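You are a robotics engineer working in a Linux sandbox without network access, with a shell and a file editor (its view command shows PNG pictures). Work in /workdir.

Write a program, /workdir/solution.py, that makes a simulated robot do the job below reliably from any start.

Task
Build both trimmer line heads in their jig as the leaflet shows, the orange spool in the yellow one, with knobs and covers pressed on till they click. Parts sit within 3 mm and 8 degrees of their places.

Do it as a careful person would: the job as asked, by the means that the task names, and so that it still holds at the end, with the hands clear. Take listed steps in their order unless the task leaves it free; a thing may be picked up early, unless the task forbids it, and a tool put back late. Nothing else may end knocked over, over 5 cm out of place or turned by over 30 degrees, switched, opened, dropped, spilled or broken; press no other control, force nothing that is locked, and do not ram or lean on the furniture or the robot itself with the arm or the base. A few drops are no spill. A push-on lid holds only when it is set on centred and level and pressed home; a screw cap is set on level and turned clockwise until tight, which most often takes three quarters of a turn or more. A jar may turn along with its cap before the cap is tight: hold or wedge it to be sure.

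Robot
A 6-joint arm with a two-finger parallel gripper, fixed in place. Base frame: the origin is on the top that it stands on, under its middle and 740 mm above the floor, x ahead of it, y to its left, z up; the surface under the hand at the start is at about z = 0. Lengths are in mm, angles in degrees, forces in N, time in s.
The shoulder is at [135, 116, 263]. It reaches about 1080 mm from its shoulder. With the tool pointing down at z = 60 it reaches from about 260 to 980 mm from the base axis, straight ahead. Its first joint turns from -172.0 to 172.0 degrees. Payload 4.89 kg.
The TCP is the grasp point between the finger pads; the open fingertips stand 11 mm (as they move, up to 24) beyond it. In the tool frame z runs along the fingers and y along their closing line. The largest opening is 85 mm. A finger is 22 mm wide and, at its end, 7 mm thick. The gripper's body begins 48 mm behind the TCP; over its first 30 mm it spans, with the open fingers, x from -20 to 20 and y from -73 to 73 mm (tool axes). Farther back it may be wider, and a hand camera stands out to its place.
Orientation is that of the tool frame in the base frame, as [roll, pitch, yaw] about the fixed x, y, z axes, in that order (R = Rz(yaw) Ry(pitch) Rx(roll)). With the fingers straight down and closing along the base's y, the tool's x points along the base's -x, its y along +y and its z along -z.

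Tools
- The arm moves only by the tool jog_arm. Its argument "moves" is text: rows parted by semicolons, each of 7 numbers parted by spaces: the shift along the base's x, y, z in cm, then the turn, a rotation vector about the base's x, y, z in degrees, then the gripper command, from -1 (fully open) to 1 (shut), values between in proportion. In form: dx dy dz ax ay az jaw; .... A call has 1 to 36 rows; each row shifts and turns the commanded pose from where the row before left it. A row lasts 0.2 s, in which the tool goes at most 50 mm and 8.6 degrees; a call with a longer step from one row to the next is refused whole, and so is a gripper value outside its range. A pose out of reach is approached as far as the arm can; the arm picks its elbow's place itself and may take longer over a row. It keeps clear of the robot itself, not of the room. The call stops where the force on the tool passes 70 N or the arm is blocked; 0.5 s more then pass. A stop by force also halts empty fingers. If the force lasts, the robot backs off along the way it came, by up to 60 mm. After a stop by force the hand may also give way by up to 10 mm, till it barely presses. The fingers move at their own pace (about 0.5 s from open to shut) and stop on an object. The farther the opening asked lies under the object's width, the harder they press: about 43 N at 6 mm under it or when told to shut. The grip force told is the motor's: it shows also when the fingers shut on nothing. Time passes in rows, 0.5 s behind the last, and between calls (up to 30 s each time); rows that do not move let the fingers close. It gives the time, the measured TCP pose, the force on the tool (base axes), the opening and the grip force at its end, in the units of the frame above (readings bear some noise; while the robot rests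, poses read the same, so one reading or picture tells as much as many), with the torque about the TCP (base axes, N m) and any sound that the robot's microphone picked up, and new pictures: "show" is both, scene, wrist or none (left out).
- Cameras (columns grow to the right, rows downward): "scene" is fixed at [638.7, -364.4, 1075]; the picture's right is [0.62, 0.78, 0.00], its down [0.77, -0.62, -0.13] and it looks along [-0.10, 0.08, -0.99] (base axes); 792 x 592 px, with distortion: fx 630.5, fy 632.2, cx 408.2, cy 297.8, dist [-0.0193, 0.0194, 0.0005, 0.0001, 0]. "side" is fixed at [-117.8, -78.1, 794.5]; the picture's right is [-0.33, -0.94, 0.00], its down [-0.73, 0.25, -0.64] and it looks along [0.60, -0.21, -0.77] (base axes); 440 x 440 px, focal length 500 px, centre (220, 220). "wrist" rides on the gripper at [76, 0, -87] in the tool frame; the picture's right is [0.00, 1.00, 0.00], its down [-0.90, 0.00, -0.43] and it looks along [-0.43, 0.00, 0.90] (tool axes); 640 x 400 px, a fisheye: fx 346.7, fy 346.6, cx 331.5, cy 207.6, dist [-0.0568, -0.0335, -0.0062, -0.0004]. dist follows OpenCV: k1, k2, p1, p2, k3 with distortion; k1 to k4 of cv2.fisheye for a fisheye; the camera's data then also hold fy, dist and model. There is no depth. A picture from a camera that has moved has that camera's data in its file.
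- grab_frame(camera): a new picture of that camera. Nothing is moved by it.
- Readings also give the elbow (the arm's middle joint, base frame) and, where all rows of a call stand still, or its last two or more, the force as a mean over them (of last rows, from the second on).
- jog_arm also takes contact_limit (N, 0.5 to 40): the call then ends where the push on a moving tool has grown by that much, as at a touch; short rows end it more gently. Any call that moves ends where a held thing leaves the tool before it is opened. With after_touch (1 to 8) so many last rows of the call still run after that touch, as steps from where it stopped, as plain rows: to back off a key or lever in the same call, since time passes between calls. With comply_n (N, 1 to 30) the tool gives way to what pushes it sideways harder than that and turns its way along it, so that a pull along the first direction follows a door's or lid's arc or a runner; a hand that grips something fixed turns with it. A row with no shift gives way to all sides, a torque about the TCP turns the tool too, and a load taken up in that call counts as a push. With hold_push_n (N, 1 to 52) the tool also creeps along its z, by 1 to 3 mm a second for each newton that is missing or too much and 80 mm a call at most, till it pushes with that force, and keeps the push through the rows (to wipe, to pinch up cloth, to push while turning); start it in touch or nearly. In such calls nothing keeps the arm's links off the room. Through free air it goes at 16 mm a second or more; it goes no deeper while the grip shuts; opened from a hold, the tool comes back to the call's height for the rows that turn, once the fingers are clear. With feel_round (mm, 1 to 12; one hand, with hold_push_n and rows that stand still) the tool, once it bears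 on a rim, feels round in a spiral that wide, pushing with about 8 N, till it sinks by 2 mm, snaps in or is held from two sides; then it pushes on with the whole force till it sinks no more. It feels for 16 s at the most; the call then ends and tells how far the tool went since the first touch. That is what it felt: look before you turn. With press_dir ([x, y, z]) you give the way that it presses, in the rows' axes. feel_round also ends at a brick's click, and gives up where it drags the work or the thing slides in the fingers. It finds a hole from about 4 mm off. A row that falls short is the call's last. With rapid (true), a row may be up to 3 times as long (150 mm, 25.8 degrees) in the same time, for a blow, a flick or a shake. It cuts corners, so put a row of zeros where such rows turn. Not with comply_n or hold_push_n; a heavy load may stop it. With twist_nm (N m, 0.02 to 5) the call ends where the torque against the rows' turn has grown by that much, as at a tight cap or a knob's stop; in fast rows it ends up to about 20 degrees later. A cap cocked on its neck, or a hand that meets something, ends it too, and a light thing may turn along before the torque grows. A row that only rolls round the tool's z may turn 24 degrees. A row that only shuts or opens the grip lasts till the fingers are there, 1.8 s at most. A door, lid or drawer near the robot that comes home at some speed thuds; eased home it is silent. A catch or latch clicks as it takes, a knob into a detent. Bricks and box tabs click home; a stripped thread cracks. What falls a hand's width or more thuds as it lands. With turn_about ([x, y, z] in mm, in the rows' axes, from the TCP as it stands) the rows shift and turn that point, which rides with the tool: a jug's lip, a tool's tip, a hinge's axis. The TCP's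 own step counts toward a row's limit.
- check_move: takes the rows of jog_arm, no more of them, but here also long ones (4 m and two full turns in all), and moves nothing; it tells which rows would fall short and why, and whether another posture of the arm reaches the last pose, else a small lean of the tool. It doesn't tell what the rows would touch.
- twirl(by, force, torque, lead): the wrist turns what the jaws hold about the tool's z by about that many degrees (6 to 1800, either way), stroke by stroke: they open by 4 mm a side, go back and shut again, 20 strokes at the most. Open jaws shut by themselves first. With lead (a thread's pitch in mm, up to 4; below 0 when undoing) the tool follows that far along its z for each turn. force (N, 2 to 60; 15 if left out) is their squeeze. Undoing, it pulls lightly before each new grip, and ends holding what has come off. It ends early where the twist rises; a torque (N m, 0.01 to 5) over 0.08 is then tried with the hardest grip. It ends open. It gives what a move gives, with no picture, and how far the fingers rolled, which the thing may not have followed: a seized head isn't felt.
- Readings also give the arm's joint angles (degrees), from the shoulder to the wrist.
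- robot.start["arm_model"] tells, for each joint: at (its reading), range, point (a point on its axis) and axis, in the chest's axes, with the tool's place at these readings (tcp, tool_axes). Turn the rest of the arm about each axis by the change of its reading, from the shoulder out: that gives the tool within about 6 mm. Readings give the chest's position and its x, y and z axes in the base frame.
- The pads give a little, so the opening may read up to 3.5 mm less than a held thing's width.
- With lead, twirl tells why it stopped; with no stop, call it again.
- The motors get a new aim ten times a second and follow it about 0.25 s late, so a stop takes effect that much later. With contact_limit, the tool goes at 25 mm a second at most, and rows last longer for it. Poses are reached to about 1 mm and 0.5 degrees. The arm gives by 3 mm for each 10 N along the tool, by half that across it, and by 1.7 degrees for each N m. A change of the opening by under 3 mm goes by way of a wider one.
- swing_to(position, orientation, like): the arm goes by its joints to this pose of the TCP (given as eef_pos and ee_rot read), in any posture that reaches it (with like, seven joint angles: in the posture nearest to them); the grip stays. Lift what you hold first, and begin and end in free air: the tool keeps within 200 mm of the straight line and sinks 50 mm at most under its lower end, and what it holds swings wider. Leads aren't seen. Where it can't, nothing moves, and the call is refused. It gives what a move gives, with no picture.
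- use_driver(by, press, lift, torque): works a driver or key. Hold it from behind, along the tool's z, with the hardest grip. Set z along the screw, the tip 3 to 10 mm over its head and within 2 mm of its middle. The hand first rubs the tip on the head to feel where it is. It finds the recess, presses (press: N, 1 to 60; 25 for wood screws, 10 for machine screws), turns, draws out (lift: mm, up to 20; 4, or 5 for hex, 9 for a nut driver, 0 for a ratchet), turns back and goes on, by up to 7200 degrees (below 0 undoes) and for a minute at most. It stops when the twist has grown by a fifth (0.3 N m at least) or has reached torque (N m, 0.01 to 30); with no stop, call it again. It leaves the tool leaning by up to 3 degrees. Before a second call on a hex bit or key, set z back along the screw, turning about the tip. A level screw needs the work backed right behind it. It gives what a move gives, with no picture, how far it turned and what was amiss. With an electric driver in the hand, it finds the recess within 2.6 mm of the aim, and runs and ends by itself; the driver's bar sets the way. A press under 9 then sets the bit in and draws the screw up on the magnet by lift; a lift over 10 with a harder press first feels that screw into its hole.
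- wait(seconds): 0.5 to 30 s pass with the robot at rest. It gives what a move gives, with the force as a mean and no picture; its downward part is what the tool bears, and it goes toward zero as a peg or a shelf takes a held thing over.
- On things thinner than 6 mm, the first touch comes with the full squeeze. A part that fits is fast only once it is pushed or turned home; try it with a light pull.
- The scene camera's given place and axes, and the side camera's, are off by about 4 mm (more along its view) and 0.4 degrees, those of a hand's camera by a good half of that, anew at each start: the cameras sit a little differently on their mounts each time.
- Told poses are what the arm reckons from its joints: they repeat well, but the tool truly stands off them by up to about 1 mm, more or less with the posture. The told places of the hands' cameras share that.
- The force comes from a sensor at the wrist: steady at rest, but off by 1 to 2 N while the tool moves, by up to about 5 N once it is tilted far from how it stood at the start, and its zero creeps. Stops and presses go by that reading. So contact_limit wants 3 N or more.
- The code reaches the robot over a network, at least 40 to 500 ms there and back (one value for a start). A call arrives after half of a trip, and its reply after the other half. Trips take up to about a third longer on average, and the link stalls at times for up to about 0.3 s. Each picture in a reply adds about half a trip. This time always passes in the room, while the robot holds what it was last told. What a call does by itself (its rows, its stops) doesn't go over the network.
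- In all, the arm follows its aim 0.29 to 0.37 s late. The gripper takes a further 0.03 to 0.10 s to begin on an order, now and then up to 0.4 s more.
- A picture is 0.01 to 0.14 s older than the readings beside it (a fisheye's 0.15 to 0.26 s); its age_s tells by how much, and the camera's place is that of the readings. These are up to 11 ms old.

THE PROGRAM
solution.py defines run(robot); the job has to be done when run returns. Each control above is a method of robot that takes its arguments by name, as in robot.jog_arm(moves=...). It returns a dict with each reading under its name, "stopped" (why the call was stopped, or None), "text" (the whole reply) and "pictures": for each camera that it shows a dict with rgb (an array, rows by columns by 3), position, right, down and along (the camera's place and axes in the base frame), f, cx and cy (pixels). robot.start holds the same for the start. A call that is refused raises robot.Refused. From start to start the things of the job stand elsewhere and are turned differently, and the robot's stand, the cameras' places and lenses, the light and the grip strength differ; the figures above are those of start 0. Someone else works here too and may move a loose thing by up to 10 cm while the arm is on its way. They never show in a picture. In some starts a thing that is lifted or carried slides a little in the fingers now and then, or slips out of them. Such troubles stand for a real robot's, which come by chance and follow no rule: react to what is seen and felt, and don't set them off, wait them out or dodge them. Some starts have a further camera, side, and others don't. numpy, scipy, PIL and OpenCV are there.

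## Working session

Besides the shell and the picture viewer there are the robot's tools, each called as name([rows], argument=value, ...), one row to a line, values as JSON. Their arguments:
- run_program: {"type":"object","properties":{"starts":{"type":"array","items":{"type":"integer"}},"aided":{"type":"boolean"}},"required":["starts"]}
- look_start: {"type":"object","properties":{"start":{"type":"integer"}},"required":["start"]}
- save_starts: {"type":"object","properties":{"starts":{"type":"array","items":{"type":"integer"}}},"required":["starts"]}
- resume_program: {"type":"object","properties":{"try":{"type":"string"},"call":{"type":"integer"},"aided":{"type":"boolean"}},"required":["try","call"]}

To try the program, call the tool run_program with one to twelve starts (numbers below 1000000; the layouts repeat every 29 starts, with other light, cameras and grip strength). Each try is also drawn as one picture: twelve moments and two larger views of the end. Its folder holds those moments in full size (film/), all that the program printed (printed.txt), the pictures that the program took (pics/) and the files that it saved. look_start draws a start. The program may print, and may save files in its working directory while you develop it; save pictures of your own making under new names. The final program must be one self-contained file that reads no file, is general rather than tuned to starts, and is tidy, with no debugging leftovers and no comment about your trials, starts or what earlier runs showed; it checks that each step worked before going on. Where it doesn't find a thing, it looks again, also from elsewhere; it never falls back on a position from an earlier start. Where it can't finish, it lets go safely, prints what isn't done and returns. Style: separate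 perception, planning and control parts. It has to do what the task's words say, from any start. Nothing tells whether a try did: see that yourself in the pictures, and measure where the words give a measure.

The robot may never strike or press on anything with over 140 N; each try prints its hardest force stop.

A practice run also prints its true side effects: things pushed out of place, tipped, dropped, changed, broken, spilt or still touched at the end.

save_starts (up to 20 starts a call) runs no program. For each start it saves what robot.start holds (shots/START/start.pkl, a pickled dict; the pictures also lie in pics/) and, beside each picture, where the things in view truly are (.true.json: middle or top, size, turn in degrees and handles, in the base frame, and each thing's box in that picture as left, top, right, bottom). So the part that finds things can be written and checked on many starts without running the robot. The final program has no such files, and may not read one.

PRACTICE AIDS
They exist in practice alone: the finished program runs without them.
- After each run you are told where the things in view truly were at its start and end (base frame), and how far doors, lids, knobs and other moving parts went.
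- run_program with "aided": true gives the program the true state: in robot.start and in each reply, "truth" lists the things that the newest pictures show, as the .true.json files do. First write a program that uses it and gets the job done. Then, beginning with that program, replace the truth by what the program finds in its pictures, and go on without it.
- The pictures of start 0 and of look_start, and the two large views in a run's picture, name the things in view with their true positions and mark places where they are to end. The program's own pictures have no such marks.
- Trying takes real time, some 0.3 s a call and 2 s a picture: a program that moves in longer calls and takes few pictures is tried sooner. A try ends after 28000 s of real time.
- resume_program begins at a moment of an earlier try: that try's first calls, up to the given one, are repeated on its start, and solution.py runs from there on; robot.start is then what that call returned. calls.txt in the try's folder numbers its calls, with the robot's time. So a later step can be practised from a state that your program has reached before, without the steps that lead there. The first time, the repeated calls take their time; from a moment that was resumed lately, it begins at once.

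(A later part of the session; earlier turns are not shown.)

```bash
cd /workdir && cat src/20* src/30*
```

```text
# ======================================================================================
# Planning
# ======================================================================================

CLEARANCE = 7.0
FULL_OPENING = 85.0
CAMERA_SEAT = np.array([76.0, 0.0, -87.0])      # in the tool frame
SHOULDER = np.array([60.0, 0.0, 263.0])         # on the first joint's axis
UPPER_ARM, FOREARM, SIDE_STEP, WRIST_LINK, HAND_LENGTH = 425.0, 392.0, 134.0, 100.0, 242.0


def straight(start, goal, step):
    """Poses along the line to the goal, at most step mm and 8 degrees apart."""
    shift, turn = goal[:3, 3] - start[:3, 3], turn_between(start, goal)
    count = int(max(1, np.ceil(length(shift) / step), np.ceil(length(turn) / 8.0)))
    turned = shifted(start, -start[:3, 3])
    return [pose(start[:3, 3] + shift * share, turn * share) @ turned for share in np.arange(1, count + 1) / count]


def arm_posture(tools):
    """For each tool pose: whether it is in reach, the hand's unwrapped yaw, and spheres round the links."""
    tool_x, tool_z = tools[:, :3, 0], tools[:, :3, 2]
    wrist = tools[:, :3, 3] - HAND_LENGTH * tool_z - SHOULDER
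    base_turn = np.degrees(np.arctan2(wrist[:, 1], wrist[:, 0]) - np.arcsin(SIDE_STEP / np.maximum(length(wrist[:, :2]), SIDE_STEP)))
    outward = np.stack([np.cos(np.radians(base_turn)), np.sin(np.radians(base_turn)), 0 * base_turn], axis=1)
    sideways = np.cross(UP, outward)
    link = unit(np.cross(sideways, tool_z))
    roll = np.degrees(np.arctan2((np.cross(link, tool_x) * tool_z).sum(axis=1), (link * tool_x).sum(axis=1)))
    forearm_end = wrist + WRIST_LINK * link - SIDE_STEP * sideways
    out, span = (forearm_end * outward).sum(axis=1), length(forearm_end)
    rise = np.arctan2(forearm_end[:, 2], out) + np.arccos(
        np.clip((UPPER_ARM ** 2 + span ** 2 - FOREARM ** 2) / (2 * UPPER_ARM * span), -1, 1))
    elbow = UPPER_ARM * (np.cos(rise)[:, None] * outward + np.sin(rise)[:, None] * UP)
    in_reach = (out > 125) & (span < UPPER_ARM + FOREARM - 14) & (abs(base_turn) < 165) & (abs(roll) < 168)
    links = [forearm_end + share * (elbow - forearm_end) for share in np.linspace(0, 1, 9)]
    links += [forearm_end + share * SIDE_STEP * sideways for share in (0.5, 1)]
    return in_reach, base_turn + 180 - roll, np.stack(links, axis=1) + SHOULDER


def hand_spheres(opening):
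    """Centres and radii of spheres that cover the hand, in the tool frame; the first ten are the fingers'."""
    gap, tip = opening / 2, fingertip(opening)
    finger = np.array([(-6, gap + 4, tip - 5, 6), (6, gap + 4, tip - 5, 6), (0, gap + 7, tip - 18, 12),
                       (0, gap + 13, tip - 38, 17), (0, 44 + gap / 5, -62, 22)])
    body = [(0, 0, -75, 38), (0, 0, -112, 46), (0, 0, -155, 46), (0, 0, -198, 48), (0, 0, -242, 62),
            (88, 0, -105, 32), (52, 0, -118, 26), (-52, 0, -100, 27)]
    spheres = np.vstack([finger, finger * [1, -1, 1, 1], body])
    return spheres[:, :3], spheres[:, 3]


def finger_points(opening):
    """Points that fill the fingers and the front of the gripper's body, in the tool frame."""
    gap, tip = opening / 2, fingertip(opening)
    boxes = [((-11, gap, tip - 37), (11, gap + 7, tip), (7, 3, 11)), ((-8, gap + 10, tip - 37), (8, gap + 14, tip - 6), (5, 2, 8)),
             ((-18, gap, tip - 50), (18, gap + 39, tip - 37), (8, 9, 2)), ((-20, 0, -78), (20, 73, -48), (5, 9, 2))]
    points = np.array([point for low, high, counts in boxes for point in itertools.product(*map(np.linspace, low, high, counts))])
    return np.vstack([points, points * [1, -1, 1]])


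def box_distance(points, low, high):
    return length(np.maximum(np.maximum(low - points, points - high), 0))


class Room:
    """What the arm has to keep clear of."""

    def __init__(self, jig, leaflet):
        self.jig, self.leaflet = jig, leaflet
        self.loose = []         # the parts that have been seen on the table
        self.placed = []        # the parts in the jig

    def fixed_distance(self, points):
        """How far the points are from the leaflet, the wall behind it, and the robot's stand."""
        x, y, z = np.moveaxis(apply(inverse(self.leaflet), points), -1, 0)
        face = (z * LEAFLET_DEPTH - (y + 8) * LEAFLET_HEIGHT) / np.hypot(LEAFLET_DEPTH, LEAFLET_HEIGHT)
        outside = np.stack([np.maximum(np.maximum(face, -8 - y), z - LEAFLET_HEIGHT - 5), abs(x) - LEAFLET_HALF - 12], axis=-1)
        leaflet = np.where(outside.max(axis=-1) > 0, length(np.maximum(outside, 0)), outside.max(axis=-1))
        wall = (points - apply(self.leaflet, (0, LEAFLET_DEPTH, 0))) @ self.jig[:3, 1]
        plinth = box_distance(points, PLINTH[0] * [1, 1, 0], PLINTH[1])
        column = np.maximum(length(points[..., :2] - SHOULDER[:2]) - 78, points[..., 2] - SHOULDER[2] - 80)
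        return np.min([leaflet, wall, plinth, column, length(points[..., :2] - CAMERA_POST) - 25], axis=0)

    def clearance(self, tools, opening, without=None, fingers=True):
        """For each tool pose, the least gap between the arm and the room; far below zero if out of reach.

        Unless fingers is set, the fingers may reach in among the parts.
        """
        tools = np.asarray(tools)
        in_reach, _, links = arm_posture(tools)
        centres, radii = hand_spheres(opening)
        points = centres @ tools[:, :3, :3].transpose(0, 2, 1) + tools[:, None, :3, 3]
        gaps = box_distance(apply(inverse(self.jig), points), [*-PLATE_HALF, 0], [*PLATE_HALF, RING_TOP])
        for part in self.loose + self.placed:
            if part is not without:
                beside, above = length((points - part.middle)[..., :2]) - part.radius, points[..., 2] - part.top
                gaps = np.minimum(gaps, np.hypot(np.maximum(beside, 0), np.maximum(above, 0)))
        gaps[:, 10:] = np.minimum(gaps[:, 10:], points[:, 10:, 2])
        gaps[:, :0 if fingers else 10] = np.inf
        gaps = (np.minimum(gaps, self.fixed_distance(points)) - radii).min(axis=1)
        return np.where(in_reach, np.minimum(gaps, self.fixed_distance(links).min(axis=1) - 60), -100.0)

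    def solids(self, place):
        """The shapes and poses of the things near a place."""
        parts = [part for part in self.loose + self.placed if length((part.middle - place)[:2]) < part.radius + 75]
        return [(JIG, self.jig)] + [(part.kind.shape, part.pose) for part in parts]

    def relief(self, place):
        """A function that gives the height of what lies under points near the place, with a small margin."""
        step, count = 1.2, 80
        across = np.arange(-count, count + 1) * step
        grid = np.stack(np.meshgrid(place[0] + across, place[1] + across, np.arange(0.5, 95, step), indexing="ij"), axis=-1)
        filled = np.any([shape.solid(apply(inverse(frame), grid)) for shape, frame in self.solids(place)], axis=0)
        heights = cv2.dilate((filled * (grid[..., 2] + step)).max(axis=-1), None)

        def height_under(points):
            cells = np.clip(np.rint((points - place) / step).astype(int) + count, 0, 2 * count)
            return heights[cells[..., 0], cells[..., 1]]
        return height_under

    def is_free(self, places, radius):
        """Whether discs of that radius on the table touch nothing that is known."""
        gaps = np.minimum(self.fixed_distance(places * [1, 1, 0]),
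                          box_distance(apply(inverse(self.jig), places)[..., :2], -PLATE_HALF, PLATE_HALF))
        for part in self.loose:
            gaps = np.minimum(gaps, length((places - part.middle)[..., :2]) - part.radius)
        return gaps > radius

    def travel_height(self):
        """A height at which anything passes over the parts, loose or placed."""
        return max([40.0] + [part.top for part in self.placed + self.loose]) + 9.0


def lowest_point(tool, opening, load=None):
    """The height of the lowest point of the fingertips, and of the held part if there is one."""
    tips = apply(tool, [(x, y, fingertip(opening)) for x in (-11, 11) for y in (-opening / 2, opening / 2)])
    return np.vstack([tips, apply(tool, load.hull)] if load else [tips])[:, 2].min()


def unwrapped_yaw(tool):
    """The hand's yaw, counted on in full turns as far as the last joint has turned."""
    rough = arm_posture(tool[None])[1][0]
    return rough + wrap(yaw_of(tool) - rough)


def traverse(start, goal, bend):
    """Poses from start to goal, straight (bend 0) or round the base (bend 1), within the wrist's range."""
    ends = np.array([start[:3, 3], goal[:3, 3]]) - SHOULDER
    radii, bearings = length(ends[:, :2]), np.degrees(np.arctan2(ends[:, 1], ends[:, 0]))
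    yaws = [unwrapped_yaw(start), unwrapped_yaw(goal)]
    first, last = (pose(turn=(0, 0, -yaw)) @ shifted(end, -end[:3, 3]) for yaw, end in zip(yaws, (start, goal)))
    tip = turn_between(first, last)
    way = length(ends[1] - ends[0]) * (1 + 0.7 * bend)
    count = int(np.ceil(max(1, way / 36, np.hypot(yaws[1] - yaws[0], length(tip)) / 7.5)))
    poses = []
    for share in np.arange(1, count + 1) / count:
        line = ends[0] + share * (ends[1] - ends[0])
        curve = np.interp(share, (0, 1), radii) * heading(np.interp(share, (0, 1), bearings)) + line[2] * UP
        place = SHOULDER + line + bend * (curve - line)
        poses.append(pose(place, (0, 0, np.interp(share, (0, 1), yaws))) @ pose(turn=tip * share) @ first)
    return poses


def plan_route(room, start, goal, openings, load=None):
    """A path to the goal that is clear at each of the openings: up, across and down."""
    def raised(tool, height):
        return shifted(tool, max(0.0, height - lowest_point(tool, min(openings), load)) * UP)

    def gap(poses):
        gaps = [room.clearance(poses, opening).min() for opening in set(openings)]
        if load:
            gaps.append(room.fixed_distance(np.array([apply(tool, load.hull[::4]) for tool in poses])).min())
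        return min(gaps)

    least = min(CLEARANCE, gap([raised(tool, room.travel_height()) for tool in (start, goal)]) - 1)
    for extra in (0, 30, 70, 130, 200, 270):
        height = room.travel_height() + extra
        first, last = raised(start, height), raised(goal, height)
        vias = [raised(hand_pose(apply(room.jig, (x, 60, 0)), yaw), height)
                for x in (0, -170, 170) for yaw in (yaw_of(goal), yaw_of(start), yaw_of(room.jig) + 90)]
        ways = itertools.chain((traverse(first, last, bend) for bend in (0, 1)),
                               (traverse(first, via, 1) + traverse(via, last, 1) for via in vias))
        for way in ways:
            if gap(way) > least:
                rising = straight(start, first, 30) if first[2, 3] > start[2, 3] + 0.5 else []
                sinking = straight(last, goal, 30) if last[2, 3] > goal[2, 3] + 0.5 else []
                return rising + way + sinking
    raise Trouble("there is no clear way for the arm")


def travel_cost(start, tools):
    """Roughly the seconds that it takes to get to each tool pose."""
    turn = abs(arm_posture(tools)[1] - arm_posture(start[None])[1])
    return np.maximum(length(tools[:, :3, 3] - start[:3, 3]) / 180, turn / 38)


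# ---- Grasps ----------------------------------------------------------------------------

LEANS = np.array([-33, -22, -11, 0, 13, 26, 39, 51])     # further over, the camera or the wrist meets the table


@dataclass(eq=False)
class Grasp:
    """A way to take a part. Only a direct one serves to put it into the jig; after any other it is set down."""
    tool: np.ndarray
    opening: float
    least: float            # the range of the opening when the fingers have closed
    most: float
    direct: bool = False
    release_lean: float = 0.0
    rights_it: bool = True  # let go at that lean, the part will stand

    def hover(self, part):
        """The pose over the grasp at which the fingers are clear of the part."""
        return shifted(self.tool, (part.top + 8.0 - lowest_point(self.tool, self.least)) * UP)

    def is_like(self, tool):
        return length(self.tool[:3, 3] - tool[:3, 3]) < 15 and length(turn_between(self.tool, tool)) < 10


def direct_grasps(room, part, start):
    """The clear grasps of a standing part from straight above, best first."""
    kind, width = part.kind, part.kind.grip_width
    turns = np.array([90, 270] if kind.name == "eyelet" else range(0, 360, 15))
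    place = part.pose[:3, 3] + (kind.grip_height + fingertip(width)) * UP
    tools = np.array([hand_pose(place, yaw_of(part.pose) + turn) for turn in turns])
    gaps = np.min([room.clearance([shifted(tool, rise * UP) for tool in tools], width + 13, without=part) for rise in (0, 25, 50)], axis=0)
    askew = abs(wrap(turns - 90, 180)) * kind.keyed         # a lug is to face the camera
    costs = askew / 6 + travel_cost(start, tools) + np.maximum(25 - gaps, 0) / 2
    return [Grasp(tools[index], width + 13, width - 3, width + 3, direct=True) for index in np.argsort(costs) if gaps[index] > CLEARANCE]


def pinches(part, handle, turn):
    """Grasps of one handle of the part with the tool turned like that, each with its cost; unchecked for room."""
    kind, (radius, low, high) = part.kind, handle
    held = inverse(turn) @ shifted(part.pose, -apply(part.pose, (low + high) / 2 * UP))
    core, skin = spots(segment(low * UP, high * UP, 12)), spots(circles(2.0, (radius, low), (radius, high)))
    squareness = max(abs(held[1, 2]), length(held[1, :2]))
    if kind.name == "eyelet":
        core, skin, squareness = np.vstack([core + [x, 0, 0] for x in (-4, 4)]), kind.whole.edges[:, :3], abs(held[1, :3]).max()
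    core, width = apply(held, core), np.ptp(apply(held, skin)[:, 1])
    askew = np.degrees(np.arccos(min(squareness, 1.0)))
    leans = LEANS if askew < 10 else np.degrees(np.arcsin(turn[2:3, 0]))
    ups = np.stack([np.sin(np.radians(leans)), 0 * leans, -np.cos(np.radians(leans))], axis=1)
    upness = ups @ held[:3, 2]
    tilts = np.degrees(np.arccos(np.clip(abs(upness) if kind.reversible else upness, -1, 1)))
    costs = 2.5 * np.maximum(tilts - 7, 0) + 0.1 * abs(leans)
    lean, up, tilt = (values[costs.argmin()] for values in (leans, ups, tilts))
    foot = (apply(held, kind.whole.edges[:, :3]) @ up).min()
    for side, depth, gap in itertools.product(range(-6, 7, 2), (-2, 0, 1.5, 3, 4.5, 6, 8, 11), (6.5, 4, 2.8)):
        overlap = np.mean((abs(core[:, 0] - side) < 10) & (core[:, 2] < depth - 1))
        fall = max(0.0, foot - (side * up[0] + depth * up[2] - 11 * abs(up[0]) - 1.5))
        if overlap > 0.28 and width + 2 * gap < FULL_OPENING:
            tool = shifted(turn, apply(part.pose, (low + high) / 2 * UP)) @ pose((side, 0, depth - fingertip(width)))
            grasp = Grasp(tool, width + 2 * gap, width - 4 if askew < 10 else 8, width + 3, False, lean, askew < 10 and tilt < 20)
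            yield costs.min() + 1.5 * askew + 60 * max(0.8 - overlap, 0) + abs(side) + 60 / gap + 4 * fall, grasp


def other_grasps(room, part, start):
    """The clear grasps of a part that lies in any way, best first: those after which it can be stood upright."""
    axes = part.pose[:3, :3].T[0 if part.kind.name == "eyelet" else 2:]
    level = axes[abs(axes[:, 2]).argmin()]
    turns = [hand_pose((0, 0, 0), np.degrees(np.arctan2(level[1], level[0])) + yaw, lean) for yaw in range(0, 360, 15) for lean in LEANS]
    rough = np.array([shifted(turn, part.middle - 10 * turn[:3, 2]) for turn in turns])
    costs = travel_cost(start, rough) + 0.25 * np.degrees(np.arccos(-rough[:, 2, 2]))
    usable = room.clearance(rough, part.kind.grip_width, fingers=False) > -12
    options = [(cost + costs[index], grasp) for index in np.flatnonzero(usable) for handle in part.kind.handles
               for cost, grasp in pinches(part, handle, turns[index])]
    height_under = room.relief(part.middle)
    fingers = functools.cache(finger_points)
    for cost, grasp in sorted(options, key=lambda option: option[0]):
        points = apply(grasp.tool, np.vstack([fingers(round(opening)) for opening in (grasp.opening, grasp.most + 3)]))
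        if (points[:, 2] - height_under(points)).min() > 1.3:
            if room.clearance([shifted(grasp.tool, rise * UP) for rise in (0, 25, 50)], grasp.opening, fingers=False).min() > 4:
                note('   cost', cost)  #dev
                yield grasp


def plan_grasps(room, part, start):
    """The clear grasps of a part, best first."""
    if not part.astray:
        yield from direct_grasps(room, part, start)[:6]
    yield from other_grasps(room, part, start)


def plan_set_down(room, load, lean, start, opening, green):
    """Tool poses with that lean that put the held part on a free place, from where it can be taken directly."""
    kind = load.kind
    places = apply(room.jig, np.array(list(itertools.product(np.arange(-360, 361, 24), np.arange(-168, 241, 24), [0]))))
    places = places[room.is_free(places, kind.radius + 28) & green(places, kind.radius + 14)]
    places = places[np.argsort(length(places - start[:3, 3]) + 0.6 * length(places - room.jig[:3, 3]))]
    for place, turn in itertools.product(places[:80], (0, 45, -45, 90, -90, 135, -135, 180)):
        tool = hand_pose((0, 0, 0), yaw_of(start) + turn, lean)
        tool = shifted(tool, (place - apply(tool, load.middle)) * [1, 1, 0] - lowest_point(tool, opening, load) * UP)
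        if room.clearance([tool, shifted(tool, 50 * UP)], opening + 10).min() > 5:
            standing = Part(kind, load.colour, upright(*place[:2], yaw=yaw_of(tool @ load.pose)))
            if len(direct_grasps(room, standing, tool)) > (0 if kind.name == "eyelet" else 12):
                yield tool


# ---- Viewpoints ------------------------------------------------------------------------

def in_field(tools, points):
    """For each tool pose and point: whether the hand camera sees it well, past the fingers."""
    rays = points - (tools[:, :3, :3] @ CAMERA_SEAT + tools[:, :3, 3])[:, None]
    x, y, z = np.moveaxis(rays @ tools[:, :3, :3], -1, 0)
    angle = np.degrees(np.arctan2(-x, z))
    return (angle > 0) & (angle < 31) & (abs(y) < 0.8 * z) & (length(rays) < 380) & (length(rays[..., :2]) < -rays[..., 2])


def plan_view(room, point, near, opening, slant=(0, 0, 0)):
    """A clear tool pose, not far from near, from which the camera looks down on the point with about that slant."""
    slants = np.array([slant] + [size * heading(side) for size in (0.1, 0.25, 0.42, 0.6) for side in range(0, 360, 30)])
    eyes = point + np.vstack([distance * unit(UP + slants) for distance in (195, 240)])
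    hidden = sum(ray_hits_box(point + 42 * heading(side), eyes, *PLINTH) for side in range(0, 360, 90))
    eye_costs = 12 * length(np.tile(slants, (2, 1)) - slant) + length(eyes - point) / 20 + 3 * hidden
    tools, costs = [], []
    for turn, lean in itertools.product(range(-150, 181, 30), (0, 12, 24, 36, -12)):
        turned = hand_pose((0, 0, 0), yaw_of(near) + turn, lean)
        x, y, z = ((point - eyes) @ turned[:3, :3]).T
        angle = np.degrees(np.arctan2(-x, z))
        for index in np.flatnonzero((angle > 6) & (angle < 26) & (abs(y) < 0.5 * z)):
            tools.append(shifted(turned, eyes[index] - apply(turned, CAMERA_SEAT)))
            costs.append(eye_costs[index] + abs(angle[index] - 14) / 8 + abs(lean) / 24)
    tools = np.array(tools)
    costs = costs + travel_cost(near, tools) + 1000 * (room.clearance(tools, opening) < CLEARANCE)
    if costs.min() > 1000:
        raise Trouble("there is no clear viewpoint")
    return tools[costs.argmin()]


def plan_overlook(room, start):
    """A tool pose from which the camera sees the whole jig."""
    tools = np.array([hand_pose(apply(room.jig, (0, 0, 185)), yaw_of(room.jig) + turn) for turn in (90, -90, 60, -60, 120, -120)])
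    costs = travel_cost(start, tools) + [0, 0, 9, 9, 9, 9] + 1000 * (room.clearance(tools, FULL_OPENING) < CLEARANCE)
    return tools[costs.argmin()]


def calibration_poses(jig):
    """Views of the jig from all round: near ones as when a part is put in, and far ones that show the leaflet's corners."""
    near = [(turn, (x, 0, 48)) for turn, x in ((0, RING_X), (90, RING_X), (90, -RING_X), (180, -RING_X), (270, -RING_X), (270, RING_X))]
    far = [(0, (-100, -50, 170)), (180, (100, -50, 170))]
    return [hand_pose(apply(jig, place), yaw_of(jig) + turn) for turn, place in near + far]


class Search:
    """Keeps track of where on the table parts may still be unseen, and picks the next viewpoint."""

    def __init__(self, room):
        self.room = room
        cells = np.array(list(itertools.product(np.arange(-560, 561, 35), np.arange(-385, 386, 35), [10.0])))
        free = room.is_free(apply(room.jig, cells), 5)
        self.cells = apply(room.jig, cells[free])
        self.unseen = 1 / (1 + (cells[free, 0] / 380) ** 6 + (cells[free, 1] / 240) ** 6)
        grid = itertools.product(range(-480, 481, 80), range(-240, 321, 80), range(0, 360, 45), (-10, 15))
        tools = np.array([hand_pose(apply(room.jig, (x, y, 185)), yaw_of(room.jig) + yaw, lean) for x, y, yaw, lean in grid])
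        self.tools = tools[room.clearance(tools, FULL_OPENING) > 3 * CLEARANCE]
        self.fields = in_field(self.tools, self.cells)

    def suspect(self, place):
        """Something may have moved to somewhere round this place."""
        self.unseen = np.maximum(self.unseen, 4 / (1 + (length(self.cells[:, :2] - place[:2]) / 100) ** 5))

    def next_viewpoint(self, start):
        index = (self.fields @ self.unseen / (8 + travel_cost(start, self.tools))).argmax()
        tool = self.tools[index]
        self.unseen[self.fields[index]] *= 0.5
        self.tools, self.fields = np.delete(self.tools, index, axis=0), np.delete(self.fields, index, axis=0)
        return tool

    def note(self, view):
        seen = in_field(view.tool[None], self.cells)[0] & view.shows(self.cells)
        self.unseen[seen & ~behind_leaflet(view, self.room.leaflet, self.cells)] *= 0.06


# ======================================================================================
# Control
# ======================================================================================

class Arm:
    """Sends paths to the robot, and keeps its newest readings."""

    ROWS_PER_CALL = 36

    def __init__(self, robot):
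        self.robot = robot
        self.reading = robot.start
        self.jaw = 1 - 2 * min(self.opening, FULL_OPENING) / FULL_OPENING
        self.mount = inverse(self.tool) @ told_camera(self.reading["pictures"]["wrist"])
        self.sounds = []
        self.load = None        # the held part, posed in the tool frame
        self.load_width = 0.0

    @property
    def tool(self):
        result = pose(self.reading["eef_pos"])
        result[:3, :3] = Rotation.from_euler("xyz", self.reading["ee_rot"], degrees=True).as_matrix()
        return result

    @property
    def opening(self):
        return self.reading["opening"]

    @property
    def has_lost_load(self):
        return self.load is not None and self.opening < self.load_width - 3.0

    def _rows(self, start, poses):
        steps = ([*(goal[:3, 3] - last[:3, 3]) / 10, *turn_between(last, goal), self.jaw]
                 for last, goal in zip([start, *poses], poses))
        return "; ".join(" ".join(f"{value:.4f}" for value in step) for step in steps)

    def follow(self, poses, **options):
        """Runs one row to each pose. Returns why the arm stopped early, or None."""
        poses = [self.tool, *poses]
        for first in range(1, len(poses), self.ROWS_PER_CALL):
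            rows = self._rows(poses[first - 1], poses[first:first + self.ROWS_PER_CALL])
            try:
                self.reading = self.robot.jog_arm(moves=rows, **options)
            except self.robot.Refused as refusal:
                raise Trouble(f"the robot refused a move: {refusal}") from refusal
            self.sounds += re.findall("[a-z]+", str(self.reading.get("heard") or ""))
            trace(self, poses[-1], options)  #dev
            if self.has_lost_load:
                raise Trouble(f"the {self.load} has slipped out")
            if self.reading["stopped"]:
                return self.reading["stopped"]
        return None

    def can_follow(self, poses):
        poses = [self.tool, *poses]
        poses = poses[::int(np.ceil(len(poses) / (self.ROWS_PER_CALL - 1)))] + poses[-1:]
        return "fall short" not in self.robot.check_move(moves=self._rows(poses[0], poses[1:]))["text"]

    def travel(self, poses):
        """Follows a path through free air."""
        stopped = self.follow(poses)
        if not stopped and length(self.tool[:3, 3] - poses[-1][:3, 3]) > 2.0:
            stopped = self.follow(straight(self.tool, poses[-1], 20))
        if stopped:
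            raise Trouble(f"the arm stopped on its way: {stopped}")

    def go(self, room, goal, opening=None):
        """Travels round what is in the room; the opening changes only once the fingers are above it all."""
        if opening is None:
            opening = self.opening
        elif abs(opening - self.opening) > 2:
            too_low = room.travel_height() - lowest_point(self.tool, min(opening, self.opening))
            if too_low > 1:
                self.rise(too_low)
            self.jaw = 1 - 2 * opening / FULL_OPENING
        self.travel(plan_route(room, self.tool, goal, (self.opening, opening), self.load))

    def can_go(self, room, goal, opening, further):
        """Whether there is a way to the goal, and on from there to a further pose."""
        try:
            return self.can_follow(plan_route(room, self.tool, goal, (opening,), self.load) + [further])
        except Trouble:
            return False

    def rise(self, by):
        self.travel(straight(self.tool, shifted(self.tool, by * UP), 12))

    def sink(self, by, limit):
        """Goes straight down until the push has grown by the limit. Returns why it stopped early, or None."""
        return self.follow(straight(self.tool, shifted(self.tool, -by * UP), 3), contact_limit=limit)

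    def settle(self, goal, tolerance, point=(0, 0, 0)):
        """Brings a point of the tool frame exactly over its nearby goal.

        Very small steps do not move the arm, so each try goes by way of a short swerve.
        """
        for attempt in range(9):
            miss = length((apply(self.tool, point) - apply(goal, point))[:2])
            turn = turn_between(self.tool, goal)
            slack = 1 + attempt / 10
            note('settle', attempt, (apply(self.tool, point) - apply(goal, point)), turn)  #dev
            if miss < tolerance * slack and length(turn) < 0.45 * slack and abs(self.tool[2, 3] - goal[2, 3]) < 0.9:
                return
            self.travel(straight(self.tool, shifted(goal, (1.8, 1.8, 2.5)), 12) + [goal, goal])

    def push(self, force, **options):
        """Bears down along the tool with that force for a second."""
        self.follow([self.tool] * 5, hold_push_n=force, **options)

    def jiggle(self, force):
        """Bears down with that force while the hand goes round a tiny circle and rocks about the upright."""
        start = self.tool
        turned = shifted(start, -start[:3, 3])
        circle = [pose(start[:3, 3] + 1.5 * heading(angle), np.sin(np.radians(2 * angle + 45)) * UP) @ turned
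                  for angle in range(0, 405, 45)]
        self.follow([start, start, *circle, start, start], hold_push_n=force)

    def set_opening(self, opening):
        self.jaw = float(np.clip(1 - 2 * opening / FULL_OPENING, -1, 1))
        self.follow([self.tool])

    def let_go(self):
        self.load = None
        self.set_opening(self.load_width + 8)

    def look(self):
        """A picture of the hand camera, taken at rest."""
        self.follow([self.tool], show="wrist")
        return View(self.reading["pictures"]["wrist"], self.tool, self.opening, self.mount)

    def overview(self, camera="scene"):
        return View(self.robot.grab_frame(camera=camera)["pictures"][camera])
```

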